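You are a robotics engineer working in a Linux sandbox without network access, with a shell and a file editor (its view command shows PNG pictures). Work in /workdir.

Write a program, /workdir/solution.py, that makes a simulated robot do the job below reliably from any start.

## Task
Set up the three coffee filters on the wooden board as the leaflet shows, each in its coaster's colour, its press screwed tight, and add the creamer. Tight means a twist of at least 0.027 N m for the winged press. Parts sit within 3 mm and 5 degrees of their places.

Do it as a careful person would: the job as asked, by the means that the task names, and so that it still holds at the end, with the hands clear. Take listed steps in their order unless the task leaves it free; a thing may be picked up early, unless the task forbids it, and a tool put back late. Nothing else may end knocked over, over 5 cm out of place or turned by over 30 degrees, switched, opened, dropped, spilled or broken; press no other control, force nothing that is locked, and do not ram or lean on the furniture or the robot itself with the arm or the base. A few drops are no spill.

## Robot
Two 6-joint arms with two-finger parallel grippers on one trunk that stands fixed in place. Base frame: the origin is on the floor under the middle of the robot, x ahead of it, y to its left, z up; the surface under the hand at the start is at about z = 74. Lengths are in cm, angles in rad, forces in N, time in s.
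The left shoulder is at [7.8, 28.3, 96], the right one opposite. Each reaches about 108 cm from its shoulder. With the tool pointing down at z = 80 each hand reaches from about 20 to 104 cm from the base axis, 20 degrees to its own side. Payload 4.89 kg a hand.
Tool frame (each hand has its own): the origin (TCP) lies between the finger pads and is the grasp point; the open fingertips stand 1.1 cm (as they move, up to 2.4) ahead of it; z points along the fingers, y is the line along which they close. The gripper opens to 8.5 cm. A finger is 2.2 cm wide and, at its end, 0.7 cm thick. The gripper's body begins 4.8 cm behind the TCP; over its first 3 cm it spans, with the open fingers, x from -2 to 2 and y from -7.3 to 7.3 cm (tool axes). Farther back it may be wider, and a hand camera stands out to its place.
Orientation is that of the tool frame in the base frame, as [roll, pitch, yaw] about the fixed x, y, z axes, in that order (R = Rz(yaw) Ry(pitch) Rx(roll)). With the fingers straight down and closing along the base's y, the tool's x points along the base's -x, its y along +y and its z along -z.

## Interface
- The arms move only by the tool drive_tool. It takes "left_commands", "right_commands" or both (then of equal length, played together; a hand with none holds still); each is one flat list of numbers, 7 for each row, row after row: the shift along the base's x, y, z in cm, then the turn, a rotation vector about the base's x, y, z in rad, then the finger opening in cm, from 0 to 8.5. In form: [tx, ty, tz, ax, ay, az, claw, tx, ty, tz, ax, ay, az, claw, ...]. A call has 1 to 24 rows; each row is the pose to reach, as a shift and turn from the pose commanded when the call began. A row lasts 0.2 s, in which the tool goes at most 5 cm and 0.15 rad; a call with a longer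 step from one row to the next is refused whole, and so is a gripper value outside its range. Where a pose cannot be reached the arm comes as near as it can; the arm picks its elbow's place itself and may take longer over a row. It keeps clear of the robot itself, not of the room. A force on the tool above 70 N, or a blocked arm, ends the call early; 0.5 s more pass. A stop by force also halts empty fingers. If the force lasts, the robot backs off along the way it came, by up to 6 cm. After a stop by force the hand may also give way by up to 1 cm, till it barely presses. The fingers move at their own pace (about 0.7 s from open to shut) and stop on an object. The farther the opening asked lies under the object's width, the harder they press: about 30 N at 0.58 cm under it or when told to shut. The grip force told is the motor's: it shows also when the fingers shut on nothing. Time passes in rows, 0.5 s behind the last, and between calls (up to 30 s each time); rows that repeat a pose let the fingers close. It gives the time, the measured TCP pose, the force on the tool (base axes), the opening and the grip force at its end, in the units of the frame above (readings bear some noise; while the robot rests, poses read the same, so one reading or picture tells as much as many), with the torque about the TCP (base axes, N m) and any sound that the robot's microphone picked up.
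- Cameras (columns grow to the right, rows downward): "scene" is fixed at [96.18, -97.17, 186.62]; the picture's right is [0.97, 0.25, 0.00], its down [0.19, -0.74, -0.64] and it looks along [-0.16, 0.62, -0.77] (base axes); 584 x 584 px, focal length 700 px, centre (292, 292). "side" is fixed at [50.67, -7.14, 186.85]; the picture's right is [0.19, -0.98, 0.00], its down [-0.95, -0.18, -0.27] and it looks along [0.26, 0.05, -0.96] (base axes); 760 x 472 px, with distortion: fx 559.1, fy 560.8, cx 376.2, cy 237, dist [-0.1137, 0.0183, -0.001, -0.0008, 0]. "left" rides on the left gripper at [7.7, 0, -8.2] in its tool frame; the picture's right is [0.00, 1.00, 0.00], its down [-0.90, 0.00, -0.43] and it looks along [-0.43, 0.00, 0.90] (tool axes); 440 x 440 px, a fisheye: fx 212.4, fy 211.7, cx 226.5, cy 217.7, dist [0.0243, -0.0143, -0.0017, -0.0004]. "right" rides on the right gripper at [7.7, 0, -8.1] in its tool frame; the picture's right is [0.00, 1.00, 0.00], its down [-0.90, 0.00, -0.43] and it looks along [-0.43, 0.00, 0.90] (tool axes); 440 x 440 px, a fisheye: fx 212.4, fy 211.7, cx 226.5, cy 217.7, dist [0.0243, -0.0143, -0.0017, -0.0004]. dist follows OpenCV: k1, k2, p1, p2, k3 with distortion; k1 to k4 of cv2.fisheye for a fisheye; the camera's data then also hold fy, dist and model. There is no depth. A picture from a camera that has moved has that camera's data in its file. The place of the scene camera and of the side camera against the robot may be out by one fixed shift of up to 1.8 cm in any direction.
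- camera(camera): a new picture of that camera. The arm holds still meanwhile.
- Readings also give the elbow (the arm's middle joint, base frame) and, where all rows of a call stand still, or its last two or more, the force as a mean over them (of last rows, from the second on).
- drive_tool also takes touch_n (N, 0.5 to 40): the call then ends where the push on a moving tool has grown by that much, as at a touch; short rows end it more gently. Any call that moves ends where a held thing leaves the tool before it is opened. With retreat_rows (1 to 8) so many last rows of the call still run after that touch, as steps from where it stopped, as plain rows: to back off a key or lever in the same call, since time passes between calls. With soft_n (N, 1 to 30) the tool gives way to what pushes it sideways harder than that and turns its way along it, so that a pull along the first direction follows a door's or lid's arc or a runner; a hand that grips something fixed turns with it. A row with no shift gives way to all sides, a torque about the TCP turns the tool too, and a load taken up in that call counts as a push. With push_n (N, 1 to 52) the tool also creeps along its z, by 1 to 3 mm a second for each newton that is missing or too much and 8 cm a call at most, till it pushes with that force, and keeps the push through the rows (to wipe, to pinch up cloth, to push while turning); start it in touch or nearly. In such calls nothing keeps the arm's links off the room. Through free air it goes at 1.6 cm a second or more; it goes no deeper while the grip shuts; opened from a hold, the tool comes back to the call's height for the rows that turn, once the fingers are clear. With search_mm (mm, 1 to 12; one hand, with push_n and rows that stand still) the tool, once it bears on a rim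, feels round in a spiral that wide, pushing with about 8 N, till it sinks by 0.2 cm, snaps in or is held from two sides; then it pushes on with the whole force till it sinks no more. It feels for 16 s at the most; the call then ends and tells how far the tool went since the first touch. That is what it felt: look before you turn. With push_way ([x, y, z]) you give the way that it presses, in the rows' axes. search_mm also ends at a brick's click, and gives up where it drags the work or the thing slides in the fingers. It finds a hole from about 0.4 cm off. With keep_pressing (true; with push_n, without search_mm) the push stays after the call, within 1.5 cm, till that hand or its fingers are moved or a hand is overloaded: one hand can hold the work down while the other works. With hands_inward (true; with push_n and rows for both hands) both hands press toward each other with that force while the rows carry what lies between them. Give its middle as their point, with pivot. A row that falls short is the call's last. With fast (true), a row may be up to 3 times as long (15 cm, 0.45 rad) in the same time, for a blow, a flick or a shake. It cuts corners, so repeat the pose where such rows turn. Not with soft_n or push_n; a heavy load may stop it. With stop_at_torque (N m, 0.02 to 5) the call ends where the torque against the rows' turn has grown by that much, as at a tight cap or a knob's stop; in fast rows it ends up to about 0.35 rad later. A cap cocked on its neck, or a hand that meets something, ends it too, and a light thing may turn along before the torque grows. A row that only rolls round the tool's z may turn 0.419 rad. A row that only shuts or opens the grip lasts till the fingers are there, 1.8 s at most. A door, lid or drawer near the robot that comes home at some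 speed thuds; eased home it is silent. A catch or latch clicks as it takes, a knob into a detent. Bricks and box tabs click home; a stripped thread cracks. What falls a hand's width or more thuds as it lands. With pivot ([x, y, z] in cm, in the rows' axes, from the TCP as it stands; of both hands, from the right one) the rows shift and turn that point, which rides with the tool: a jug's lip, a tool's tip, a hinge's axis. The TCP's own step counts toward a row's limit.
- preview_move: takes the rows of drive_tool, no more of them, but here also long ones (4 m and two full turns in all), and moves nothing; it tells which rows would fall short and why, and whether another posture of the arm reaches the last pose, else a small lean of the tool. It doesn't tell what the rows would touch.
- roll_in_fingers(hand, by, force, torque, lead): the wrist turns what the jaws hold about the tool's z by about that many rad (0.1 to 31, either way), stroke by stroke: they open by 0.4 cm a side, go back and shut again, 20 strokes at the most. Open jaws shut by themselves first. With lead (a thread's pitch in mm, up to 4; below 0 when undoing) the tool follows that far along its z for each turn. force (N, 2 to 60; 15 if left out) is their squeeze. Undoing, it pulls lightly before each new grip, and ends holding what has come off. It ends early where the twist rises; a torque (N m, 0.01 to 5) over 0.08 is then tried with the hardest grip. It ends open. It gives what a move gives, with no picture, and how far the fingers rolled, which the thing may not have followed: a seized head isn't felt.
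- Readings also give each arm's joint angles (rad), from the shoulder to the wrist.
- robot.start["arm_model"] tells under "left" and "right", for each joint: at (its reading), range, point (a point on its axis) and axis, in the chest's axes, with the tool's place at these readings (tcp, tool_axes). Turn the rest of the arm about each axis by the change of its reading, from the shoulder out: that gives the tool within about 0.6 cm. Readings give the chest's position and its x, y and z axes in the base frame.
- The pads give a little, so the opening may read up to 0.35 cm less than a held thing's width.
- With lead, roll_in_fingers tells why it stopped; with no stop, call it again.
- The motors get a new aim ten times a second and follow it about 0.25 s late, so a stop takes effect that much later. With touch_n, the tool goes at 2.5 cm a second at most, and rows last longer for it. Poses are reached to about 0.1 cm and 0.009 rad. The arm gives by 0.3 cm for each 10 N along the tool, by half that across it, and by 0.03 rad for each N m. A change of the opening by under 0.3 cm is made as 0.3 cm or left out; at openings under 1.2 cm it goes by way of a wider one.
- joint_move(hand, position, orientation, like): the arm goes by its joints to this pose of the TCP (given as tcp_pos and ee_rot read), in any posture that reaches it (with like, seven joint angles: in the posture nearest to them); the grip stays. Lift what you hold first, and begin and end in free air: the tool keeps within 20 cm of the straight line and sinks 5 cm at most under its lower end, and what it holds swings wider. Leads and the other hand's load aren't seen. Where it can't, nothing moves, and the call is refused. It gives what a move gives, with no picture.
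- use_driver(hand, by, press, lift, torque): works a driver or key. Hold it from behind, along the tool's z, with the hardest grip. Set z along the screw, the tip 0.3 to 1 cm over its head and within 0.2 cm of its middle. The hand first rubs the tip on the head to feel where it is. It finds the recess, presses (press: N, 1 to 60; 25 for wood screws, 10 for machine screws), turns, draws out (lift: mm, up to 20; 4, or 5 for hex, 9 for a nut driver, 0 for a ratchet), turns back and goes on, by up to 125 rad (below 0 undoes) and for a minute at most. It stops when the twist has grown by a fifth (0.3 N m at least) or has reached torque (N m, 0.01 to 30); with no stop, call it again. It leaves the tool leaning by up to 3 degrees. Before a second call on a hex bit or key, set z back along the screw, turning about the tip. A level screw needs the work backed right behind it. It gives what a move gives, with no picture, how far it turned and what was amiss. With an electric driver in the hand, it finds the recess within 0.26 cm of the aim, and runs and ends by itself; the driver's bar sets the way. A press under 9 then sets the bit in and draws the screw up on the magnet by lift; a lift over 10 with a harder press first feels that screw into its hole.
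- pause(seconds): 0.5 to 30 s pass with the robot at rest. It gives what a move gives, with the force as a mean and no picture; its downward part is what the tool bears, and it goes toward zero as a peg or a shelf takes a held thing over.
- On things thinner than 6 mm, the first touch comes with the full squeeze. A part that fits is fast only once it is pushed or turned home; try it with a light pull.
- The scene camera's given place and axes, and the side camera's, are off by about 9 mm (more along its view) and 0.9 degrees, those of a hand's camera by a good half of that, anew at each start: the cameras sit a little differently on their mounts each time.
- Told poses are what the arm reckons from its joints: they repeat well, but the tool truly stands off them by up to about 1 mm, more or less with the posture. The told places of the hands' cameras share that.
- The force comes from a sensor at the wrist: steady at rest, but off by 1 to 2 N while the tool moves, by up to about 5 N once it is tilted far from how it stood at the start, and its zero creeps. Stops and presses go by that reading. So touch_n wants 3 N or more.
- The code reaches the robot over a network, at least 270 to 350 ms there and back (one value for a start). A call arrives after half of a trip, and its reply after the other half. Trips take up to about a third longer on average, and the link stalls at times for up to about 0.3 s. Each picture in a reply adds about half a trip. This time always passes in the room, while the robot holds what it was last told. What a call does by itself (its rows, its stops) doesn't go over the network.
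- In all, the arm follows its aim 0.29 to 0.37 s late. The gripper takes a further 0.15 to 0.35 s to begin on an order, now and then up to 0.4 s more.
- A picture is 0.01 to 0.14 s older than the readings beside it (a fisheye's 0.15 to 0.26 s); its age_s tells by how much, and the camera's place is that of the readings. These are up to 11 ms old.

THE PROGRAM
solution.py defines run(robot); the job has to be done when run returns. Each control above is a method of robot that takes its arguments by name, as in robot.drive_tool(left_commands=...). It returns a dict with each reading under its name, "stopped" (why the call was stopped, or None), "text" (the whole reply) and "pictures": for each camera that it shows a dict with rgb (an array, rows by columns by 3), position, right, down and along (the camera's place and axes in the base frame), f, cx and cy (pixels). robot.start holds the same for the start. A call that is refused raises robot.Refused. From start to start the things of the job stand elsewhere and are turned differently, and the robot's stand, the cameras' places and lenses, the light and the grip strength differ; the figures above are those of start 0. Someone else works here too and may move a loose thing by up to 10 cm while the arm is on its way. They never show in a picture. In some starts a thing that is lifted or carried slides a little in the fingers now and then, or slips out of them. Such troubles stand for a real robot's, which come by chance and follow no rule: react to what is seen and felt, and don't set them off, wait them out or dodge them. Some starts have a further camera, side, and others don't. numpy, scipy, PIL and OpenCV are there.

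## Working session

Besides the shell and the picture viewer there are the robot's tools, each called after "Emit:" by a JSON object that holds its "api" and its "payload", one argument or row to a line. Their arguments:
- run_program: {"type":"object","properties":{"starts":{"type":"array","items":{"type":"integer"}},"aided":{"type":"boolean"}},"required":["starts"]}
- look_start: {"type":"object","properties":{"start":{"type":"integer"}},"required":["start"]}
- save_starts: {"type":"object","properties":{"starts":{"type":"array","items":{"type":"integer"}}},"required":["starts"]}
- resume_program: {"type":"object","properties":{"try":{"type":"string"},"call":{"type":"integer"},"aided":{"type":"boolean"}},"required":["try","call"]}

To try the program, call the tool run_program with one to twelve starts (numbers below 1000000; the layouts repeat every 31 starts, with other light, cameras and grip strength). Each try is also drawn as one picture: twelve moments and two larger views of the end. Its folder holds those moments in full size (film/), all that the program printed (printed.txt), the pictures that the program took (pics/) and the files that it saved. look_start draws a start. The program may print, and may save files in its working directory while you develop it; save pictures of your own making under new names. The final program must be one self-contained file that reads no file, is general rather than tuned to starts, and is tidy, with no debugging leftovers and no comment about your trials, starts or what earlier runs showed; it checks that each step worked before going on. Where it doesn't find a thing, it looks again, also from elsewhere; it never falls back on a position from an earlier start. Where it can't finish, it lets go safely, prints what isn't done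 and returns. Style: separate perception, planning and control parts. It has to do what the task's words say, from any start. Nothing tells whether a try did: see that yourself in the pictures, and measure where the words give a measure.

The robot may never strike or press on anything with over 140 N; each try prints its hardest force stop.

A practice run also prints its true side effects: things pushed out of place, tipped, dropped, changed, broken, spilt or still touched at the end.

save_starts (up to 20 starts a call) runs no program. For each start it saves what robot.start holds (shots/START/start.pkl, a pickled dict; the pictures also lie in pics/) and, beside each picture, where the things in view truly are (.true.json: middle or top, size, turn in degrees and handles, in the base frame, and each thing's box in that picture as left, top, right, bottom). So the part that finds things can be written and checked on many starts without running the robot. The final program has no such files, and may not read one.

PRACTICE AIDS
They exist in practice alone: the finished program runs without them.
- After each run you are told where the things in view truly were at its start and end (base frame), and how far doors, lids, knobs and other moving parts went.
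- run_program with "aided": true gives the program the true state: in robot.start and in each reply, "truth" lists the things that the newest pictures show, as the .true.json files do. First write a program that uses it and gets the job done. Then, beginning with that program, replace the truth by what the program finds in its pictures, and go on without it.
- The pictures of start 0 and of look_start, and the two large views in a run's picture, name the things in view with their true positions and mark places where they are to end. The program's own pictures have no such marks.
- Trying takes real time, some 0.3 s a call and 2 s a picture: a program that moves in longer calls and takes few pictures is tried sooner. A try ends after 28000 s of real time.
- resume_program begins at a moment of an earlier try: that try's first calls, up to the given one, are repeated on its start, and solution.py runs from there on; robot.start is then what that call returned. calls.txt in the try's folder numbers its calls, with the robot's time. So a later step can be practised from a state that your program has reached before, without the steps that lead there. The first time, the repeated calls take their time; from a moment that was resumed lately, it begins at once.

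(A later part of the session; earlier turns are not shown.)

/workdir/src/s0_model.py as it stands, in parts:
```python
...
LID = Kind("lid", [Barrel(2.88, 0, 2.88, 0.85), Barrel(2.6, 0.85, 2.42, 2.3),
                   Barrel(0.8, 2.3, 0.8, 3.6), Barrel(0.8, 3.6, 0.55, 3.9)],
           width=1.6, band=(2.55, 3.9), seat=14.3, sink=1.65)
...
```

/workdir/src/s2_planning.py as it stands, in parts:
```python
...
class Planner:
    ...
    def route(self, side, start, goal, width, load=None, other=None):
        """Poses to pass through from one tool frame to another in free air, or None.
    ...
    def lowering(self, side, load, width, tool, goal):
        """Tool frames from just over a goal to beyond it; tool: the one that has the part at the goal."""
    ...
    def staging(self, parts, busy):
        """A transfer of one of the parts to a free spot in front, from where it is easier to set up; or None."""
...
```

```bash
cd /workdir && cat src/s9_debug.py build.py dev/t_plan.py dev/t_survey.py dev/tr.sh dev/v.py; ls dev runs
```

```text
from s4_job import *  # build: drop
import pickle as _pickle, time as _time, sys as _sys, traceback as _tb
_run, _look, _photo, _drive = run, Job.look, Rig.photograph, Rig.drive
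_LOG = []
_KIND = {"glass": GLASS, "plate": PLATE, "cup": CUP, "lid": LID, "creamer": CREAMER, "press": PRESS}
_STATE = dict(calls=0, rig=None)


def _note(*words):
    rig = _STATE["rig"]
    with open("trace.txt", "a") as f:
        print(f"[{_STATE['calls']:4d} {rig.state['time_s'] if rig else 0:7.1f}]", *words, file=f)


def _fault(error):
    if isinstance(error, _Abort):
        raise error
    if not isinstance(error, Trouble):
        print(_tb.format_exc())


class _Abort(BaseException):
    pass


def _where(depth=2):
    names, frame = [], _sys._getframe(depth)
    while frame and len(names) < 4:
        if not frame.f_code.co_name.startswith("_"):
            names.append(frame.f_code.co_name)
        frame = frame.f_back
    return "<".join(names)


def _photograph(self, side):
    reply = self.robot.camera(camera=side)
    _STATE["calls"] += 1
    self.last_truth = reply.get("truth")
    self.last_data = reply["pictures"][side]
    return self.last_data


def _logged_drive(self, side, frames, **options):
    _STATE["rig"] = self
    _STATE["calls"] += 1
    if _STATE["calls"] > 1200:
        raise _Abort("too many calls")
    try:
        return _drive(self, side, frames, **options)
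    finally:
        pose = ARMS[side].poses(self.frame(side)[None])[0]
        _note(side[0].upper(), len(frames), options or "", pose[:3].round(2), (pose[3:] / DEG).round(0), "w", self.opening[side].__round__(2), self.width(side),
              self.state[f"{side}_grip_force"], "F", self.force(side), "Tz", self.twist(side), (self.state["stopped"] or "")[:30],
              [l for l in self.state["text"].splitlines() if any(w in l for w in ("sound", "heard", "thud", "crack", "click", "microphone"))] or "", _where())


def _true_of(part, truth):
    best = None
    for t in truth or []:
        words = t["name"].split()
        if _KIND.get(words[-1]) is part.kind and part.colour in (words[0], "grey"):
            d = np.array(t["centre"]) - part.middle
            if best is None or np.linalg.norm(d) < np.linalg.norm(best[0]):
                best = (d, t)
    return best


def _versus(label, part, truth):
    best = _true_of(part, truth)
    if best:
        _note("   TRUTH", label, part, "true-believed", best[0].round(2), "true", best[1]["centre"], "tilt", best[1]["tilt"], "/", round(tilt_of(part.frame) / DEG, 1),
              "yaw", best[1]["yaw"], "/", round(heading(part.frame[:, 0]) / DEG))


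def _logged_look(self, side):
    picture = _look(self, side)
    record = dict(side=side, data=dict(self.rig.last_data), truth=self.rig.last_truth, mount=self.mounts[side],
                  frames={s: self.rig.frame(s) for s in SIDES}, widths={s: self.rig.width(s) for s in SIDES},
                  board=self.world.board, time=self.rig.state["time_s"], index=len(_LOG), where=_where(), colours=self.world.colours,
                  parts=[(p.kind.name, p.colour, p.frame, p.placed) for p in self.world.parts], leaflet=self.world.leaflet,
                  load=None if self.loads[side] is None else (self.loads[side].part.kind.name, self.loads[side].frame))
    _note("LOOK", len(_LOG), side, _where())
    _LOG.append(None)
    with open("log.pkl", "ab") as f:
        _pickle.dump(record, f)
    return picture


_measure, _regrip, _fit_on_stack, _print = Job.measure_load, Job.regrip, fit_on_stack, print


def _logged_measure(self, side, picture):
    before = self.loads[side].frame
    result = _measure(self, side, picture)
    change = self.loads[side].frame @ inverse(before)
    _note("   LOAD moved", (self.loads[side].frame - before)[:3, 3].round(2), (Rotation.from_matrix(change[:3, :3]).as_rotvec() / DEG).round(1))
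    _versus("load", self.loads[side].part, self.rig.last_truth)
    return result


def _logged_regrip(self, picture, part, tool, limit):
    try:
        return _regrip(self, picture, part, tool, limit)
    finally:
        _versus("regrip", part, self.rig.last_truth)


def fit_on_stack(picture, part, others, **options):
    frame, fit = _fit_on_stack(picture, part, others, **options)
    _note("   STACK", part, options, (frame - part.frame)[:3, 3].round(2), "support", round(fit.support, 2))
    _versus("stack", Part(part.kind, part.colour, frame), _STATE["rig"].last_truth)
    return frame, fit


_knobs, _fit_in_cup = Job.knobs, fit_in_cup


def _logged_knobs(self, side, cup):
    result = _knobs(self, side, cup)
    _versus("knobs", cup, self.rig.last_truth)
    _versus("knobs", [s for s in self.stacks.values() if cup in s][0][3], self.rig.last_truth)
    return result


def fit_in_cup(picture, press, cup):
    frame, fit = _fit_in_cup(picture, press, cup)
    _note("   INCUP", frame[:3, 3].round(2), "support", round(fit.support, 2), fit.count)
    _versus("incup", Part(PRESS, "grey", frame), _STATE["rig"].last_truth)
    return frame, fit


Job.knobs = _logged_knobs


def print(*words, **options):
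    if options or not str(words[0]).startswith(("done:", "SCREW")):
        _print(*words, **options)
    if not options:
        _note("PRINT", *words)


Rig.photograph, Rig.drive, Job.look, Job.measure_load, Job.regrip = _photograph, _logged_drive, _logged_look, _logged_measure, _logged_regrip


def run(robot):
    np.set_printoptions(suppress=True, linewidth=200)
    try:
        _run(robot)
    except (Exception, _Abort):
        print(_tb.format_exc())
    print("cpu", round(_time.process_time(), 1), "sim", _STATE["rig"].state["time_s"])
import sys,glob,re
files=sorted(glob.glob('/workdir/src/s[0-8]*.py'))+([] if 'final' in sys.argv else ['/workdir/src/s9_debug.py'])+[a for a in sys.argv[1:] if a.endswith('.py')]
parts=[''.join(l for l in open(f) if '# build: drop' not in l and not ('final' in sys.argv and '# debug' in l)).strip('\n') for f in files]
open('/workdir/solution.py','w').write('\n\n\n'.join(parts)+'\n')
print(sum(p.count('\n') for p in parts),'lines')
"""planning-only dry run of the whole job on a layout"""
from prep import *
import time
def dry(w,verbose=True):
    pl=Planner(w); stacks={c:[] for c in (*COLOURS,'grey')}; busy='left'; log=[]; fails=[]
    steps=[(GLASS,'red'),(GLASS,'gold'),(CREAMER,'grey'),(GLASS,'blue')]+[(k,c) for k in STACK[1:] for c in COLOURS]
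    for kind,colour in steps:
        goal=Goal(w.coaster(colour)@shift(z=kind.seat),all_round(UPRIGHT),kind.sink,tuple(stacks[colour]))
        for n in range(5):
            parts=[p for p in w.parts if p.kind is kind and not p.placed and p.colour in(colour,'grey')]
            d=[(t.cost,i,t) for i,p in enumerate(parts) if (t:=pl.transfer(p,[goal],busy))]
            if d: _,i,t=min(d); part=parts[i]
            else:
                nb=sorted((o for o in w.parts if not o.placed and o not in parts),key=lambda o:min(np.linalg.norm(o.middle-p.middle) for p in parts))
                for part in parts+nb[:3]:
                    t=pl.staging(part,busy)
                    if t: break
                if not t: break
            load=Load(part,inverse(t.grip.frame)@part.frame); f=pl.placings(t.side,load,t.grip.width,t.goal,t.grip.frame)[0][1]
            ps=ARMS[t.side].poses(np.array([t.grip.frame,f]))
            log.append(f"{'' if d else '*'}{part.kind.name[-5:]}:{t.side[0]}{ps[0,4]/DEG:.0f}{'' if d else '/w%.1f'%t.grip.width}({t.cost:.0f})")
            if pl.route(t.side,pl.park(t.side),backed_off(t.grip.frame),8.5) is None: log.append('NOROUTE')
            part.frame=f@load.frame; busy=t.side
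            if d: part.placed=True; stacks[colour].append(part); break
        if not d:
            fails.append(f'{parts[0]} at {parts[0].middle[:2]} yaw {heading(parts[0].frame[:,2])/DEG:.0f}'); part=parts[0]; part.frame=goal.spot; part.placed=True; stacks[colour].append(part)
        if kind is PRESS:
            c=pl.screwing(np.append(goal.spot[:2,3],TABLE+THREAD_START+3.9+2.44),stacks[colour],busy)
            if c is None: fails.append('screw '+colour)
            else: log.append(f'S{c[0][0]}{(c[1][1]-c[1][0])/DEG:.0f}'); busy=c[0]
    return log,fails
if __name__=='__main__':
  for run in sys.argv[1:]:
    P,w,T=survey(run); w.parts=T; t=time.time(); log,fails=dry(w)
    print(run,' '.join(log),'FAILS',fails,round(time.time()-t),flush=True)
from prep import *
import time
for run in sys.argv[1:]:
    t=time.time(); P,w,T=survey(run); t1=time.time()
    F=find_parts(P,w,ALL_PARTS); l=inverse(w.board)@w.leaflet
    print(run,'leaflet',l[:2,3],round(heading(l[:,0])/DEG,1),len(F),*compare(F,T),'t %.1f %.1f'%(t1-t,time.time()-t1),flush=True)
    print('   ',{k.name:np.min([f.note for f in F if f.kind is k],0).tolist() for k in RESTS})
#!/bin/bash
# tr.sh run pattern nth before after
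f=/workdir/runs/$1/trace.txt; n=$(grep -n "$2" $f | sed -n "${3:-1}p" | cut -d: -f1)
sed -n "$((n-${4:-20})),$((n+${5:-3}))p" $f | sed -e 's/follow<//; s/<do<run//; s/<attempt<work//; s/<set_up<attempt//; s/stopped in row/STOP/; s/true-believed/t-b/; s/  */ /g' | cut -c1-${W:-170}
from logs import *
import os
def show(run,idx,kind=None,size=440,full=True):
    L=load(run); ims=[]
    for i in idx:
        r=L[i]; p=pic(r); w=world_of(r); im=bright(p.rgb).copy()
        outline(im,p.clear,(255,0,255))
        for q in w.parts:
            if np.linalg.norm(q.middle-p.eye)<28: draw_part(im,p,q)
        cv2.putText(im,f'{i} {r["where"][:30]}',(4,14),0,.45,(255,255,0),1)
        ims.append(im)
    return ims
if __name__=='__main__':
    ims=[]
    for a in sys.argv[1:]:
        run,idx=a.split(':'); ims+=show(run,[int(i) for i in idx.split(',')])
    if os.path.exists('/workdir/tmp/a.png'): os.remove('/workdir/tmp/a.png')
    grid(ims,min(3,len(ims)))
dev:
cam.py
e1.py
e2.py
e3.py
e4.py
e4b.py
e5.py
e6.py
e7.py
e8.py
kin0.py
leaf.py
lib0.py
lids.py
loads.py
logs.py
m1.py
m2.py
m3.py
meas.py
mock.py
plan_test.py
prep.py
t2.py
t3.py
t_cal.py
t_hand.py
t_knobs.py
t_knobs2.py
t_plan.py
t_support.py
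t_survey.py
tr.sh
v.py

runs:
003_start2
004_start0
005_start0
006_start9
007_start9
008_start9
009_start9
010_start9
011_start9
012_start9
013_start1
013_start2
013_start3
013_start4
013_start5
013_start6
013_start7
013_start8
014_start1
014_start2
014_start3
014_start4
015_start1
015_start2
015_start3
015_start4
015_start5
015_start6
016_start2
017_start2
018_start2
019_start2
```

```bash
cd /workdir && cat dev/prep.py dev/logs.py && python3 - <<'E'
import re
s=open('dev/t_plan.py').read()
s=s.replace("""                for part in parts+nb[:3]:
                    t=pl.staging(part,busy)
                    if t: break
                if not t: break
""","""                t=pl.staging(parts,busy) or pl.staging(nb[:3],busy)
                if not t: break
                part=t.part
""")
s=s.replace("""            if pl.route(t.side,pl.park""","""            if d and kind is LID and len(pl.lowering(t.side,load,t.grip.width,f,goal))<3: log.append('NOHINGE')
            if pl.route(t.side,pl.park""")
open('dev/t_plan.py','w').write(s)
E
python3 build.py && python3 -c "import solution" && cd dev && (OMP_NUM_THREADS=1 timeout 500 python3 t_plan.py 013_start1 013_start2 013_start3 013_start4 > ../tmp/p1.txt 2>&1 & OMP_NUM_THREADS=1 timeout 500 python3 t_plan.py 013_start5 013_start6 013_start7 013_start8 > ../tmp/p2.txt 2>&1; wait; cat ../tmp/p1.txt ../tmp/p2.txt)
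```

```text
from logs import *
from stats import truth
from plan_test import parts_of
import os
def survey(run):
    L=load(run)[:19]; P=[pic(r,np.eye(4)) for r in L]
    f=f'/workdir/tmp/cal_{run}.pkl'
    if not os.path.exists(f): pickle.dump(calibrate({'right':P[1:6],'left':P[10:15]},L[1]['board']),open(f,'wb'))
    board,mounts,_=pickle.load(open(f,'rb'))
    w=World(); w.board=board; w.colours=COLOURS
    for p in P: p.interpret(mounts[p.rec['side']],w)
    w.leaflet=find_leaflet(P,board)
    for p in P: p.interpret(mounts[p.rec['side']],w)
    os.chdir('/workdir')
    return P,w,parts_of(truth(int(run.split('start')[1])%31))

def compare(F,T):
    out=[]; worst=0
    for t in T:
        c=[f for f in F if f.kind is t.kind and f.colour==t.colour]
        if not c: out.append(f'MISSING {t}'); continue
        f=min(c,key=lambda f:np.linalg.norm(f.middle-t.middle)); d=f.middle[:2]-t.middle[:2]; e=''
        a=0
        if t.kind is CUP: a=wrap(heading(f.frame[:,0])-heading(t.frame[:,0]),np.pi)/DEG
        if t.kind is PRESS: a=wrap(heading(f.frame[:,2])-heading(t.frame[:,2]))/DEG; e=' tilt %.0f'%(tilt_of(f.frame)/DEG) if abs(tilt_of(f.frame)-tilt_of(t.frame))>.05 else ''
        worst=max(worst,np.linalg.norm(d))
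        if np.linalg.norm(d)>.3 or abs(a)>6 or e: out.append(f'{t} {t.middle[:2]} off {d} {a:.0f}{e}')
    return out,round(worst,2)
import sys,pickle; sys.path[:0]=['/workdir/src','/workdir/tmp','/workdir/dev']
from s4_job import *
np.set_printoptions(precision=2,suppress=True,linewidth=200)
def load(run):
    out=[]
    with open(f'/workdir/runs/{run}/log.pkl','rb') as f:
        while True:
            try: out.append(pickle.load(f))
            except EOFError: return out
def world_of(r):
    w=World(); w.board=r['board']; w.leaflet=r['leaflet']; w.colours=COLOURS
    K={k.name:k for k in RESTS}
    for n,c,f,pl in r['parts']: w.parts.append(Part(K[n],c,f)); w.parts[-1].placed=pl
    return w
def pic(r,mount=None):
    pieces=[]
    for hand in SIDES:
        frame=r['frames'][hand]; own=hand_pieces(r['widths'][hand])
        pieces+=[(carry(frame,p.centres),p.radius) for p in (own[:-3] if hand==r['side'] else own)]
        pieces+=[(c[None],q+.5) for c,q in zip(ARMS[hand].solve(frame[None])[2][0],Arm.RADII)]
    p=Picture(r['data'],pieces,r['mount'] if mount is None else mount,world_of(r)); p.rec=r; return p
def grid(ims,n,f='/workdir/tmp/a.png'):
    ims=list(ims)+[ims[0]*0]*(-len(ims)%n); cv2.imwrite(f,np.ascontiguousarray(np.vstack([np.hstack(ims[i:i+n]) for i in range(0,len(ims),n)])[:,:,::-1]))
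def bright(rgb): return (255*(rgb/255)**.7).astype(np.uint8)
def outline(im,mask,col):
    cs,_=cv2.findContours(mask.astype(np.uint8),cv2.RETR_LIST,cv2.CHAIN_APPROX_NONE); cv2.drawContours(im,cs,-1,col,1); return im

def draw_part(im,p,part,col=(0,255,0),k=1,o=(0,0)):
    pts,_=part.kind.outline((inverse(part.frame)@p.frame)[:3,3])
    for q in (p.project(carry(part.frame,pts))-o+.5)*k-.5:
        x,y=int(round(q[0])),int(round(q[1]))
        if 0<=x<im.shape[1] and 0<=y<im.shape[0]: im[y,x]=col
    return im
def crop(p,parts,size=300,pad=14,cols=((0,255,0),(255,0,255),(255,255,0))):
    uv=np.vstack([p.project(carry(q.frame,q.kind.corners)) for q in parts]); c=(uv.max(0)+uv.min(0))/2; h=(uv.max(0)-uv.min(0)).max()/2+pad; k=size/2/h; o=c-h
    im=cv2.warpAffine(bright(p.rgb),np.array([[k,0,(.5-o[0])*k-.5],[0,k,(.5-o[1])*k-.5]]),(size,size),flags=cv2.INTER_CUBIC)
    for q,col in zip(parts,cols): draw_part(im,p,q,col,k,o)
    return im
2178 lines
013_start1 glass:l-0(1) glass:l15(1) eamer:l15(2) glass:l25(2) plate:r-0(1) plate:r-0(0) plate:l-0(1) cup:r15(2) cup:r-0(1) cup:r15(1) *press:r37/w0.6(2) press:r-0(1) Sr335 *press:r-1/w4.3(4) *press:r-48/w0.6(2) press:r-0(1) Sr335 *press:r-13/w0.6(2) *press:r37/w0.6(2) press:r-0(1) Sr335 lid:l-0(1) lid:l-0(0) lid:l35(3) FAILS [] 19
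013_start2 glass:l-0(1) glass:l-0(1) eamer:l15(1) glass:l-0(1) plate:l15(1) plate:r-0(1) plate:l15(1) cup:r15(2) cup:r-0(1) cup:r-0(1) *press:r42/w0.6(8) press:r-0(1) Sr335 *press:r-48/w0.6(1) press:r-0(0) Sr335 *press:r-13/w0.6(1) *press:r37/w0.6(2) press:r-0(1) Sr340 lid:r15(1) lid:l25(2) lid:l-0(1) FAILS [] 18
013_start3 glass:l-0(1) glass:l-0(1) eamer:l25(2) glass:l25(2) plate:r-0(1) plate:r-0(0) plate:r-0(1) cup:r-0(1) cup:r15(1) cup:r-0(1) *press:r37/w0.6(2) press:r-0(1) Sr335 *press:r37/w0.6(2) press:r-0(1) Sr340 *press:r-47/w0.6(2) press:r-0(0) Sr335 lid:l-0(1) lid:l-0(0) lid:l15(1) FAILS [] 15
013_start4 glass:l-0(1) glass:l-0(1) eamer:l15(2) glass:l25(2) plate:r-0(1) plate:r-0(0) plate:r15(1) cup:r-0(1) cup:r-0(1) cup:r-0(1) *press:r41/w1.0(11) press:r-0(1) Sr335 *press:r-47/w0.6(1) press:r-0(0) Sr340 *press:r-18/w4.3(4) *press:r37/w0.6(2) press:r-0(1) Sr335 lid:r-0(0) lid:r-0(0) lid:l15(1) FAILS [] 16
013_start5 glass:l-0(1) glass:l-0(1) eamer:l15(2) glass:l35(2) plate:r-0(1) plate:r15(1) plate:r-0(0) cup:r-0(1) cup:r-0(1) cup:r-0(1) *press:r-47/w0.6(7) press:r-0(0) Sr335 *press:r37/w0.6(2) press:r-0(1) Sr340 *press:r13/w0.6(1) *press:r-47/w0.6(2) press:r-0(1) Sr335 lid:l15(1) lid:l-0(0) lid:l15(1) FAILS [] 18
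013_start6 glass:l-0(1) glass:l-0(1) eamer:l-0(1) glass:l25(2) plate:l-0(0) plate:l15(1) plate:l-0(0) cup:r15(1) cup:r-0(1) cup:r-0(1) *press:r-47/w0.6(2) press:r15(1) Sl335 *press:r37/w0.6(2) press:r-0(1) Sr340 *press:r13/w0.6(1) *press:r37/w0.6(2) press:r-0(1) Sr335 lid:l-0(1) lid:l-0(0) lid:l-0(0) FAILS [] 18
013_start7 glass:l-0(1) glass:l15(1) eamer:l25(2) glass:l25(2) plate:l-0(0) plate:r15(1) plate:l15(1) cup:r15(2) cup:r-0(1) cup:r-0(1) *press:r37/w0.6(1) press:r15(1) Sl335 *press:r20/w5.2(9) *press:r38/w0.6(2) press:r-0(1) Sr335 *press:r1/w4.3(4) *press:r-47/w0.6(2) press:r-0(1) Sr335 lid:l-0(1) lid:r25(4) lid:l15(1) FAILS [] 14
013_start8 glass:l-0(1) glass:l-0(1) eamer:l25(2) glass:l25(2) plate:r15(1) plate:r-0(0) plate:l15(1) cup:r-0(1) cup:r15(1) cup:r-0(1) *press:r37/w0.6(2) press:r-0(1) Sr335 *press:r37/w0.6(2) press:r-0(1) Sr335 *press:r41/w1.0(10) press:r-0(0) Sr335 lid:r15(1) lid:r-0(0) lid:l35(3) FAILS [] 14
```

Emit:
{"api": "run_program", "payload": {
  "starts": [3,4,6,7,8,10,11,12],
  "aided": true
}}

```text
start 3: the program ran to its end; ended at 1480 s after 698 calls; force stops 0; side effects: none; picture: runs/020_start3/film.png
truly, at the start (base frame, cm): short glass middle [92.2, 34.1, 77.8], turned -160.0 degrees; red drip plate middle [84.9, -13.9, 74.9], turned -94.0 degrees; red brewing cup middle [92.7, -24.8, 76.7], turned 65.0 degrees; red phin lid middle [58.1, 17.6, 75.9], turned -125.0 degrees; short glass middle [77.5, 20.7, 77.8], turned -111.0 degrees; gold drip plate middle [71.8, -39.2, 74.9], turned -172.0 degrees; gold brewing cup middle [97.6, -42.3, 76.7], turned 105.0 degrees; gold phin lid middle [58.5, -10.8, 75.9], turned 172.0 degrees; short glass middle [84.8, 9.2, 77.8], turned -51.0 degrees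; blue drip plate middle [87.4, -2.2, 74.9], turned -3.0 degrees; blue brewing cup middle [84.0, -35.2, 76.7], turned -108.0 degrees; blue phin lid middle [86.5, 24.4, 75.9], turned -163.0 degrees; china creamer middle [70.2, 32.3, 76.5], turned 32.0 degrees; winged press middle [55.2, -22.9, 75.6], turned -168.0 degrees; winged press middle [76.6, -55.3, 75.6], turned 111.0 degrees; winged press middle [58.8, -48.2, 75.6], turned 86.0 degrees
truly, at the end (base frame, cm): short glass middle [73.0, -20.5, 79.6], turned 77.0 degrees; red drip plate middle [73.0, 0.6, 83.6], turned -151.0 degrees; red brewing cup middle [73.0, 0.6, 86.3], turned 89.0 degrees; red phin lid middle [73.0, 0.5, 90.3], turned -65.0 degrees; short glass middle [73.0, -10.0, 79.6], turned -141.0 degrees; gold drip plate middle [73.0, -10.1, 83.6], turned -132.0 degrees; gold brewing cup middle [97.6, -42.3, 76.7], turned 105.0 degrees; gold phin lid middle [58.5, -10.8, 75.9], turned 172.0 degrees; short glass middle [73.0, 0.5, 79.6], turned -53.0 degrees; blue drip plate middle [73.0, -20.6, 83.6], turned -14.0 degrees; blue brewing cup middle [73.0, -20.6, 86.3], turned -88.0 degrees; blue phin lid middle [73.0, -20.6, 90.3], turned 92.0 degrees; china creamer middle [72.9, -28.0, 78.3], turned -73.0 degrees; winged press middle [73.0, 0.6, 87.4], turned -116.0 degrees; winged press middle [76.6, -55.3, 75.6], turned 111.0 degrees; winged press middle [73.0, -20.6, 87.4], turned -127.0 degrees
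trouble with the drip plate of the gold filter: it slipped out of the fingers
the top of the gold stack is not as it should be
trouble with the glass of the gold filter: the fingers touched something on their way to the glass
trouble with the glass of the gold filter: the fingers touched something on their way to the glass
trouble with the glass of the gold filter: the fingers touched something on their way to the glass
trouble with the glass of the gold filter: the fingers touched something on their way to the glass
NOT DONE: the glass of the gold filter, and what comes after it there
cpu 54.4 sim 1480.1

start 4: the program ran to its end; ended at 1317 s after 606 calls; force stops 0; side effects: none; picture: runs/020_start4/film.png
truly, at the start (base frame, cm): short glass middle [78.7, 14.7, 77.8], turned 94.0 degrees; red drip plate middle [88.6, -13.8, 74.9], turned -91.0 degrees; red brewing cup middle [94.5, -40.4, 76.7], turned -5.0 degrees; red phin lid middle [61.5, 20.2, 75.9], turned 161.0 degrees; short glass middle [67.2, 33.3, 77.8], turned -46.0 degrees; gold drip plate middle [89.1, -28.9, 74.9], turned 162.0 degrees; gold brewing cup middle [81.5, -42.2, 76.7], turned 71.0 degrees; gold phin lid middle [70.4, 13.6, 75.9], turned -97.0 degrees; short glass middle [90.1, 14.1, 77.8], turned -24.0 degrees; blue drip plate middle [88.0, -0.3, 74.9], turned -139.0 degrees; blue brewing cup middle [60.1, -49.2, 76.7], turned 10.0 degrees; blue phin lid middle [80.4, 26.7, 75.9], turned 62.0 degrees; china creamer middle [89.1, 29.3, 76.5], turned 175.0 degrees; winged press middle [69.6, -62.1, 75.6], turned -122.0 degrees; winged press middle [60.4, -9.8, 75.6], turned 67.0 degrees; winged press middle [56.1, -28.5, 75.6], turned -49.0 degrees
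truly, at the end (base frame, cm): short glass middle [73.1, 0.5, 79.6], turned 61.0 degrees; red drip plate middle [73.2, 0.6, 83.6], turned -54.0 degrees; red brewing cup middle [73.2, 0.6, 86.3], turned 90.0 degrees; red phin lid middle [73.2, 0.7, 90.3], turned 131.0 degrees; short glass middle [73.1, -20.5, 79.6], turned -64.0 degrees; gold drip plate middle [73.2, -9.9, 83.6], turned -71.0 degrees; gold brewing cup middle [73.2, -9.9, 86.3], turned -90.0 degrees; gold phin lid middle [73.2, -9.9, 90.3], turned -127.0 degrees; short glass middle [73.1, -10.0, 79.6], turned 3.0 degrees; blue drip plate middle [73.1, -20.5, 83.6], turned -128.0 degrees; blue brewing cup middle [73.1, -20.5, 86.3], turned 91.0 degrees; blue phin lid middle [73.1, -20.5, 90.3], turned -57.0 degrees; china creamer middle [73.0, -28.0, 78.3], turned -20.0 degrees; winged press middle [73.1, -20.5, 87.4], turned 89.0 degrees; winged press middle [73.2, 0.6, 87.4], turned -85.0 degrees; winged press middle [73.2, -9.9, 87.4], turned -86.0 degrees
trouble with the creamer: the hand cannot reach the place as it holds the part
cpu 43.0 sim 1316.7

start 6: the program ran to its end; ended at 1309 s after 619 calls; force stops 0; side effects: none; picture: runs/020_start6/film.png
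truly, at the start (base frame, cm): short glass middle [103.3, 28.0, 77.8], turned -127.0 degrees; red drip plate middle [88.5, 9.2, 74.9], turned 75.0 degrees; red brewing cup middle [88.1, -21.7, 76.7], turned -17.0 degrees; red phin lid middle [70.9, 41.4, 75.9], turned -107.0 degrees; short glass middle [92.7, 37.5, 77.8], turned -65.0 degrees; gold drip plate middle [88.8, -2.8, 74.9], turned -102.0 degrees; gold brewing cup middle [57.1, -13.2, 76.7], turned 33.0 degrees; gold phin lid middle [56.6, 12.9, 75.9], turned 92.0 degrees; short glass middle [60.5, 4.3, 77.8], turned 136.0 degrees; blue drip plate middle [89.2, 24.5, 74.9], turned -9.0 degrees; blue brewing cup middle [78.5, -25.2, 76.7], turned -91.0 degrees; blue phin lid middle [54.6, 21.8, 75.9], turned 139.0 degrees; china creamer middle [59.6, 37.8, 76.5], turned 125.0 degrees; winged press middle [70.6, -26.3, 75.6], turned -101.0 degrees; winged press middle [84.7, -37.9, 75.6], turned 102.0 degrees; winged press middle [76.5, -38.7, 75.6], turned 84.0 degrees
truly, at the end (base frame, cm): short glass middle [73.1, -5.6, 79.6], turned 156.0 degrees; red drip plate middle [73.1, 15.4, 83.6], turned 86.0 degrees; red brewing cup middle [73.2, 15.3, 86.3], turned 90.0 degrees; red phin lid middle [73.2, 15.4, 90.3], turned -167.0 degrees; short glass middle [73.1, 5.0, 79.6], turned -127.0 degrees; gold drip plate middle [73.1, 4.9, 83.6], turned -37.0 degrees; gold brewing cup middle [73.2, 4.8, 86.3], turned 88.0 degrees; gold phin lid middle [73.2, 4.8, 90.3], turned 62.0 degrees; short glass middle [73.1, 15.4, 79.6], turned 164.0 degrees; blue drip plate middle [73.1, -5.6, 83.6], turned -113.0 degrees; blue brewing cup middle [73.1, -5.8, 86.3], turned 90.0 degrees; blue phin lid middle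 [73.1, -5.8, 90.3], turned 79.0 degrees; china creamer middle [73.0, -13.0, 78.3], turned 50.0 degrees; winged press middle [73.2, 15.3, 87.4], turned 42.0 degrees; winged press middle [73.2, 4.8, 87.4], turned -91.0 degrees
the blue cup has moved
the blue cup has moved
the blue cup has moved
the blue cup has moved
the blue cup has moved
the blue cup has moved
trouble with the cup of the blue filter: the part could not be brought within reach
the blue cup has moved
the blue cup has moved
cpu 48.6 sim 1309.1

start 7: the program ran to its end; ended at 1115 s after 516 calls; force stops 0; side effects: none; picture: runs/020_start7/film.png
truly, at the start (base frame, cm): short glass middle [94.9, 23.0, 77.8], turned -60.0 degrees; red drip plate middle [60.9, -4.2, 74.9], turned 4.0 degrees; red brewing cup middle [94.0, -26.0, 76.7], turned 88.0 degrees; red phin lid middle [83.0, 23.9, 75.9], turned 34.0 degrees; short glass middle [92.8, 44.4, 77.8], turned 48.0 degrees; gold drip plate middle [95.4, -15.4, 74.9], turned 8.0 degrees; gold brewing cup middle [81.0, -43.2, 76.7], turned 128.0 degrees; gold phin lid middle [97.9, -0.3, 75.9], turned 104.0 degrees; short glass middle [55.1, 6.5, 77.8], turned -148.0 degrees; blue drip plate middle [92.1, 10.0, 74.9], turned 87.0 degrees; blue brewing cup middle [78.3, -28.7, 76.7], turned -123.0 degrees; blue phin lid middle [74.8, 33.7, 75.9], turned -25.0 degrees; china creamer middle [74.9, 44.5, 76.5], turned 72.0 degrees; winged press middle [107.1, -37.1, 75.6], turned 121.0 degrees; winged press middle [66.9, -38.1, 75.6], turned -180.0 degrees; winged press middle [96.8, -42.4, 75.6], turned -64.0 degrees
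truly, at the end (base frame, cm): short glass middle [78.0, 0.0, 79.6], turned -104.0 degrees; red drip plate middle [78.1, 10.5, 83.6], turned -26.0 degrees; red brewing cup middle [78.1, 10.5, 86.3], turned 88.0 degrees; red phin lid middle [78.1, 10.5, 90.3], turned 4.0 degrees; short glass middle [77.9, -10.5, 79.6], turned -57.0 degrees; gold drip plate middle [78.0, 0.1, 83.6], turned 58.0 degrees; gold brewing cup middle [77.9, 0.0, 86.3], turned -163.0 degrees; gold phin lid middle [97.9, -0.3, 75.9], turned 104.0 degrees; short glass middle [78.1, 10.5, 79.6], turned -145.0 degrees; blue drip plate middle [77.9, -10.6, 83.6], turned 42.0 degrees; blue brewing cup middle [77.9, -10.6, 86.3], turned -119.0 degrees; blue phin lid middle [74.8, 33.7, 75.9], turned -25.0 degrees; china creamer middle [77.9, -18.0, 78.3], turned -30.0 degrees; winged press middle [65.4, -4.3, 75.2], turned 67.0 degrees; winged press middle [78.1, 10.5, 87.4], turned 16.0 degrees; winged press middle [88.6, -30.0, 75.2], turned -142.0 degrees
trouble with the glass of the red filter: it slipped out of the fingers
trouble with the press of the gold filter: it slipped out of the fingers
the press is no longer where it was
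the table has changed
trouble with the press of the gold filter: the fingers shut to 4.5 cm, not to 5.2 cm
trouble with the press of the gold filter: stopped in row 1 (right hand): the held thing left the tool; the commanded pose is now the measured one
trouble with the press of the gold filter: the fingers shut to 4.6 cm, not to 5.2 cm
trouble with the press of the blue filter: stopped in row 1 (right hand): the held thing left the tool; the commanded pose is now the measured one
trouble with the press of the blue filter: the fingers shut to 4.5 cm, not to 5.2 cm
trouble with the press of the blue filter: the fingers shut to 4.5 cm, not to 5.2 cm
trouble with the press of the blue filter: the fingers shut to 4.5 cm, not to 5.2 cm
NOT DONE: the press of the gold filter, and what comes after it there
NOT DONE: the press of the blue filter, and what comes after it there
cpu 49.2 sim 1114.5

start 8: the program ran to its end; ended at 2558 s after 1201 calls; force stops 0; side effects: none; picture: runs/020_start8/film.png
truly, at the start (base frame, cm): short glass middle [87.3, 20.9, 77.8], turned -27.0 degrees; red drip plate middle [92.1, -12.6, 74.9], turned -98.0 degrees; red brewing cup middle [95.4, -36.8, 76.7], turned -84.0 degrees; red phin lid middle [77.4, 23.2, 75.9], turned 157.0 degrees; short glass middle [68.5, 33.7, 77.8], turned -32.0 degrees; gold drip plate middle [91.8, -26.1, 74.9], turned 167.0 degrees; gold brewing cup middle [99.1, -47.6, 76.7], turned -124.0 degrees; gold phin lid middle [63.0, 18.1, 75.9], turned 20.0 degrees; short glass middle [76.4, 13.8, 77.8], turned 144.0 degrees; blue drip plate middle [93.4, 2.3, 74.9], turned -104.0 degrees; blue brewing cup middle [59.7, -27.0, 76.7], turned 76.0 degrees; blue phin lid middle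 [96.4, 35.9, 75.9], turned -88.0 degrees; china creamer middle [82.2, 32.4, 76.5], turned -96.0 degrees; winged press middle [84.4, -53.9, 75.6], turned -176.0 degrees; winged press middle [71.2, -47.7, 75.6], turned 123.0 degrees; winged press middle [78.6, -39.1, 75.6], turned 145.0 degrees
truly, at the end (base frame, cm): short glass middle [78.1, -10.0, 79.6], turned -138.0 degrees; red drip plate middle [63.9, -10.1, 74.9], turned -144.0 degrees; red brewing cup middle [95.4, -36.8, 76.7], turned -84.0 degrees; red phin lid middle [77.4, 23.2, 75.9], turned 157.0 degrees; short glass middle [78.0, -20.6, 79.6], turned -140.0 degrees; gold drip plate middle [78.1, -10.1, 83.6], turned -157.0 degrees; gold brewing cup middle [78.1, -10.2, 86.3], turned 90.0 degrees; gold phin lid middle [78.1, -10.3, 90.3], turned -41.0 degrees; short glass middle [76.7, -1.3, 79.7], turned 124.0 degrees; blue drip plate middle [78.0, -20.6, 83.6], turned 110.0 degrees; blue brewing cup middle [78.0, -20.7, 86.3], turned -90.0 degrees; blue phin lid middle [78.0, -20.7, 90.3], turned 167.0 degrees; china creamer middle [78.0, -28.0, 78.3], turned 131.0 degrees; winged press middle [78.0, -20.7, 87.4], turned -150.0 degrees; winged press middle [71.2, -47.7, 75.6], turned 123.0 degrees; winged press middle [78.1, -10.2, 87.4], turned -12.0 degrees
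trouble with the drip plate of the red filter: the glass is not to be seen at its place
the top of the red stack is not as it should be
trouble with the glass of the red filter: no such part is to be seen
trouble with the glass of the red filter: no such part is to be seen
trouble with the glass of the red filter: no such part is to be seen
trouble with the glass of the red filter: no such part is to be seen
trouble with the drip plate of the blue filter: the hand cannot reach the place as it holds the part
trouble with the drip plate of the blue filter: the hand cannot reach the place as it holds the part
trouble with the drip plate of the blue filter: the hand cannot reach the place as it holds the part
trouble with the cup of the gold filter: it slipped out of the fingers
Traceback (most recent call last):
  File "solution.py", line 2191, in run
    _run(robot)
    ~~~~^^^^^^^
  File "solution.py", line 2042, in run
    Job(robot).do()
    ~~~~~~~~~~~~~^^
  File "solution.py", line 2031, in do
    self.work()
    ~~~~~~~~~^^
  File "solution.py", line 2023, in work
    self.attempt(f"checking the {colour} stack", partial(self.inspect, colour), 2)
    ~~~~~~~~~~~~^^^^^^^^^^^^^^^^^^^^^^^^^^^^^^^^^^^^^^^^^^^^^^^^^^^^^^^^^^^^^^^^^^
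  File "solution.py", line 2004, in attempt
    action()
    ~~~~~~^^
  File "solution.py", line 1857, in inspect
    while self.stacks[colour] and not self.confirm(colour, self.views_of(colour)):
                                      ~~~~~~~~~~~~^^^^^^^^^^^^^^^^^^^^^^^^^^^^^^^
  File "solution.py", line 1834, in confirm
    for picture in pictures:
                   ^^^^^^^^
  File "solution.py", line 1598, in circle_round
    yield self.look_at(side, point, distance, slant * DEG, direction)
          ~~~~~~~~~~~~^^^^^^^^^^^^^^^^^^^^^^^^^^^^^^^^^^^^^^^^^^^^^^^
  File "solution.py", line 1583, in look_at
    self.use(side)
    ~~~~~~~~^^^^^^
  File "solution.py", line 1557, in use
    self.go(other, self.planner.park(other))
    ~~~~~~~^^^^^^^^^^^^^^^^^^^^^^^^^^^^^^^^^
  File "solution.py", line 1566, in go
    self.rig.follow(side, way, 1.0 if load is None else 0.7)
    ~~~~~~~~~~~~~~~^^^^^^^^^^^^^^^^^^^^^^^^^^^^^^^^^^^^^^^^^
  File "solution.py", line 1428, in follow
    self.drive(side, tool_frames(np.array(rows + rows[-1:])))
    ~~~~~~~~~~^^^^^^^^^^^^^^^^^^^^^^^^^^^^^^^^^^^^^^^^^^^^^^^
  File "solution.py", line 2090, in _logged_drive
    raise _Abort("too many calls")
<run_path>._Abort: too many calls

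cpu 93.9 sim 2557.0

start 10: the program ran to its end; ended at 1370 s after 638 calls; force stops 0; side effects: none; picture: runs/020_start10/film.png
truly, at the start (base frame, cm): short glass middle [103.1, 15.8, 77.8], turned 48.0 degrees; red drip plate middle [89.1, 6.1, 74.9], turned -169.0 degrees; red brewing cup middle [88.0, -51.2, 76.7], turned -163.0 degrees; red phin lid middle [74.2, 29.5, 75.9], turned 7.0 degrees; short glass middle [76.3, 43.8, 77.8], turned 161.0 degrees; gold drip plate middle [91.3, -19.3, 74.9], turned 0.0 degrees; gold brewing cup middle [53.2, -41.1, 76.7], turned -75.0 degrees; gold phin lid middle [87.7, 26.3, 75.9], turned -96.0 degrees; short glass middle [57.3, 15.2, 77.8], turned 161.0 degrees; blue drip plate middle [100.7, 31.3, 74.9], turned 75.0 degrees; blue brewing cup middle [57.5, -3.0, 76.7], turned -90.0 degrees; blue phin lid middle [72.0, 18.1, 75.9], turned 150.0 degrees; china creamer middle [96.4, 41.3, 76.5], turned -107.0 degrees; winged press middle [65.9, -35.4, 75.6], turned -132.0 degrees; winged press middle [71.1, -49.9, 75.6], turned -108.0 degrees; winged press middle [94.0, -28.9, 75.6], turned 22.0 degrees
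truly, at the end (base frame, cm): short glass middle [73.1, -5.0, 79.6], turned -1.0 degrees; red drip plate middle [73.1, 5.5, 83.6], turned -10.0 degrees; red brewing cup middle [73.1, 5.5, 86.3], turned 90.0 degrees; red phin lid middle [73.1, 5.5, 90.3], turned 8.0 degrees; short glass middle [73.1, -15.5, 79.6], turned 37.0 degrees; gold drip plate middle [73.1, -5.0, 83.6], turned -45.0 degrees; gold brewing cup middle [73.2, -5.1, 86.3], turned -91.0 degrees; gold phin lid middle [73.3, -5.1, 90.3], turned -156.0 degrees; short glass middle [73.1, 5.4, 79.6], turned 130.0 degrees; blue drip plate middle [73.1, -15.5, 83.6], turned 22.0 degrees; blue brewing cup middle [73.1, -15.5, 86.3], turned -89.0 degrees; blue phin lid middle [73.1, -15.5, 90.3], turned 105.0 degrees; china creamer middle [73.0, -23.0, 78.3], turned 133.0 degrees; winged press middle [73.1, 5.5, 87.4], turned -180.0 degrees; winged press middle [73.2, -5.1, 87.4], turned 13.0 degrees; winged press middle [73.1, -15.5, 87.4], turned -46.0 degrees
the blue cup has moved
the blue cup has moved
cpu 43.8 sim 1369.6

start 11: the program ran to its end; ended at 1868 s after 904 calls; force stops 0; side effects: none; picture: runs/020_start11/film.png
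truly, at the start (base frame, cm): short glass middle [98.1, 32.0, 77.8], turned 87.0 degrees; red drip plate middle [87.7, 2.0, 74.9], turned 55.0 degrees; red brewing cup middle [76.5, -27.5, 76.7], turned 102.0 degrees; red phin lid middle [76.6, 35.6, 75.9], turned -174.0 degrees; short glass middle [55.8, 29.4, 77.8], turned -131.0 degrees; gold drip plate middle [89.3, -15.5, 74.9], turned -101.0 degrees; gold brewing cup middle [75.5, -48.1, 76.7], turned 176.0 degrees; gold phin lid middle [65.1, 49.0, 75.9], turned 66.0 degrees; short glass middle [59.5, 9.1, 77.8], turned -126.0 degrees; blue drip plate middle [88.4, 19.8, 74.9], turned 77.0 degrees; blue brewing cup middle [50.8, -10.6, 76.7], turned 99.0 degrees; blue phin lid middle [66.5, 39.1, 75.9], turned 162.0 degrees; china creamer middle [90.5, 40.6, 76.5], turned -48.0 degrees; winged press middle [102.0, -31.6, 75.6], turned 174.0 degrees; winged press middle [55.0, -22.4, 75.6], turned 158.0 degrees; winged press middle [65.5, -41.4, 75.6], turned -37.0 degrees
truly, at the end (base frame, cm): short glass middle [73.0, -5.5, 79.6], turned 4.0 degrees; red drip plate middle [73.1, 15.5, 83.6], turned 19.0 degrees; red brewing cup middle [73.2, 15.5, 86.3], turned 89.0 degrees; red phin lid middle [73.1, 15.5, 90.3], turned -141.0 degrees; short glass middle [73.1, 5.0, 79.6], turned 167.0 degrees; gold drip plate middle [73.0, 5.0, 83.6], turned 110.0 degrees; gold brewing cup middle [72.9, 5.0, 86.3], turned 88.0 degrees; gold phin lid middle [73.0, 4.9, 90.3], turned -24.0 degrees; short glass middle [73.1, 15.4, 79.6], turned -129.0 degrees; blue drip plate middle [73.0, -5.6, 83.6], turned 17.0 degrees; blue brewing cup middle [73.0, -5.6, 86.3], turned 134.0 degrees; blue phin lid middle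 [66.5, 39.1, 75.9], turned 162.0 degrees; china creamer middle [59.7, 5.9, 76.5], turned 166.0 degrees; winged press middle [73.2, 15.5, 87.4], turned -75.0 degrees; winged press middle [72.9, 5.0, 87.4], turned 27.0 degrees; winged press middle [53.1, -7.2, 75.2], turned 133.0 degrees
trouble with the creamer: the part does not go into its place
trouble with the creamer: the hand cannot reach the place as it holds the part
trouble with the creamer: the hand cannot reach the place as it holds the part
trouble with the creamer: it slipped out of the fingers
the glass is not where it was
trouble with the cup of the red filter: it slipped out of the fingers
trouble with the press of the blue filter: it slipped out of the fingers
trouble with the press of the blue filter: it slipped out of the fingers
trouble with the press of the blue filter: stopped in row 1 (right hand): the held thing left the tool; the commanded pose is now the measured one
trouble with the press of the blue filter: the part could not be brought within reach
NOT DONE: the creamer, and what comes after it there
NOT DONE: the press of the blue filter, and what comes after it there
cpu 77.3 sim 1867.7

start 12: the program ran to its end; ended at 1696 s after 804 calls; force stops 0; side effects: none; picture: runs/020_start12/film.png
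truly, at the start (base frame, cm): short glass middle [83.7, 35.3, 77.8], turned -3.0 degrees; red drip plate middle [84.7, -12.4, 74.9], turned -88.0 degrees; red brewing cup middle [73.5, -41.7, 76.7], turned 120.0 degrees; red phin lid middle [83.5, 22.4, 75.9], turned -25.0 degrees; short glass middle [51.6, 11.8, 77.8], turned -177.0 degrees; gold drip plate middle [86.0, -29.0, 74.9], turned -82.0 degrees; gold brewing cup middle [91.3, -53.2, 76.7], turned -99.0 degrees; gold phin lid middle [59.6, 1.8, 75.9], turned -83.0 degrees; short glass middle [96.2, 19.9, 77.8], turned -84.0 degrees; blue drip plate middle [86.5, -1.0, 74.9], turned -90.0 degrees; blue brewing cup middle [85.4, -63.6, 76.7], turned 71.0 degrees; blue phin lid middle [73.6, 19.3, 75.9], turned -138.0 degrees; china creamer middle [70.8, 34.4, 76.5], turned -43.0 degrees; winged press middle [82.4, -47.1, 75.6], turned -117.0 degrees; winged press middle [104.1, -36.6, 75.6], turned 44.0 degrees; winged press middle [59.6, -20.9, 75.6], turned 5.0 degrees
truly, at the end (base frame, cm): short glass middle [73.1, -20.4, 79.6], turned -121.0 degrees; red drip plate middle [73.1, 0.6, 83.6], turned 109.0 degrees; red brewing cup middle [73.1, 0.6, 86.3], turned -90.0 degrees; red phin lid middle [73.0, 0.6, 90.3], turned 5.0 degrees; short glass middle [73.0, 0.5, 79.6], turned -151.0 degrees; gold drip plate middle [73.1, -9.8, 83.6], turned -119.0 degrees; gold brewing cup middle [73.1, -9.8, 86.3], turned -89.0 degrees; gold phin lid middle [73.1, -9.9, 90.3], turned -67.0 degrees; short glass middle [73.0, -9.9, 79.6], turned -154.0 degrees; blue drip plate middle [73.2, -20.4, 83.6], turned -108.0 degrees; blue brewing cup middle [73.3, -20.5, 86.3], turned 92.0 degrees; blue phin lid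 middle [73.4, -20.5, 90.3], turned -123.0 degrees; china creamer middle [73.0, -28.0, 78.3], turned -148.0 degrees; winged press middle [73.1, 0.6, 87.4], turned 45.0 degrees; winged press middle [73.3, -20.5, 87.4], turned 173.0 degrees; winged press middle [73.1, -9.8, 87.4], turned -88.0 degrees
trouble with screwing the blue filter's press tight: the press does not get tight
trouble with the lid of the blue filter: it slipped out of the fingers
cpu 58.7 sim 1696.1
```

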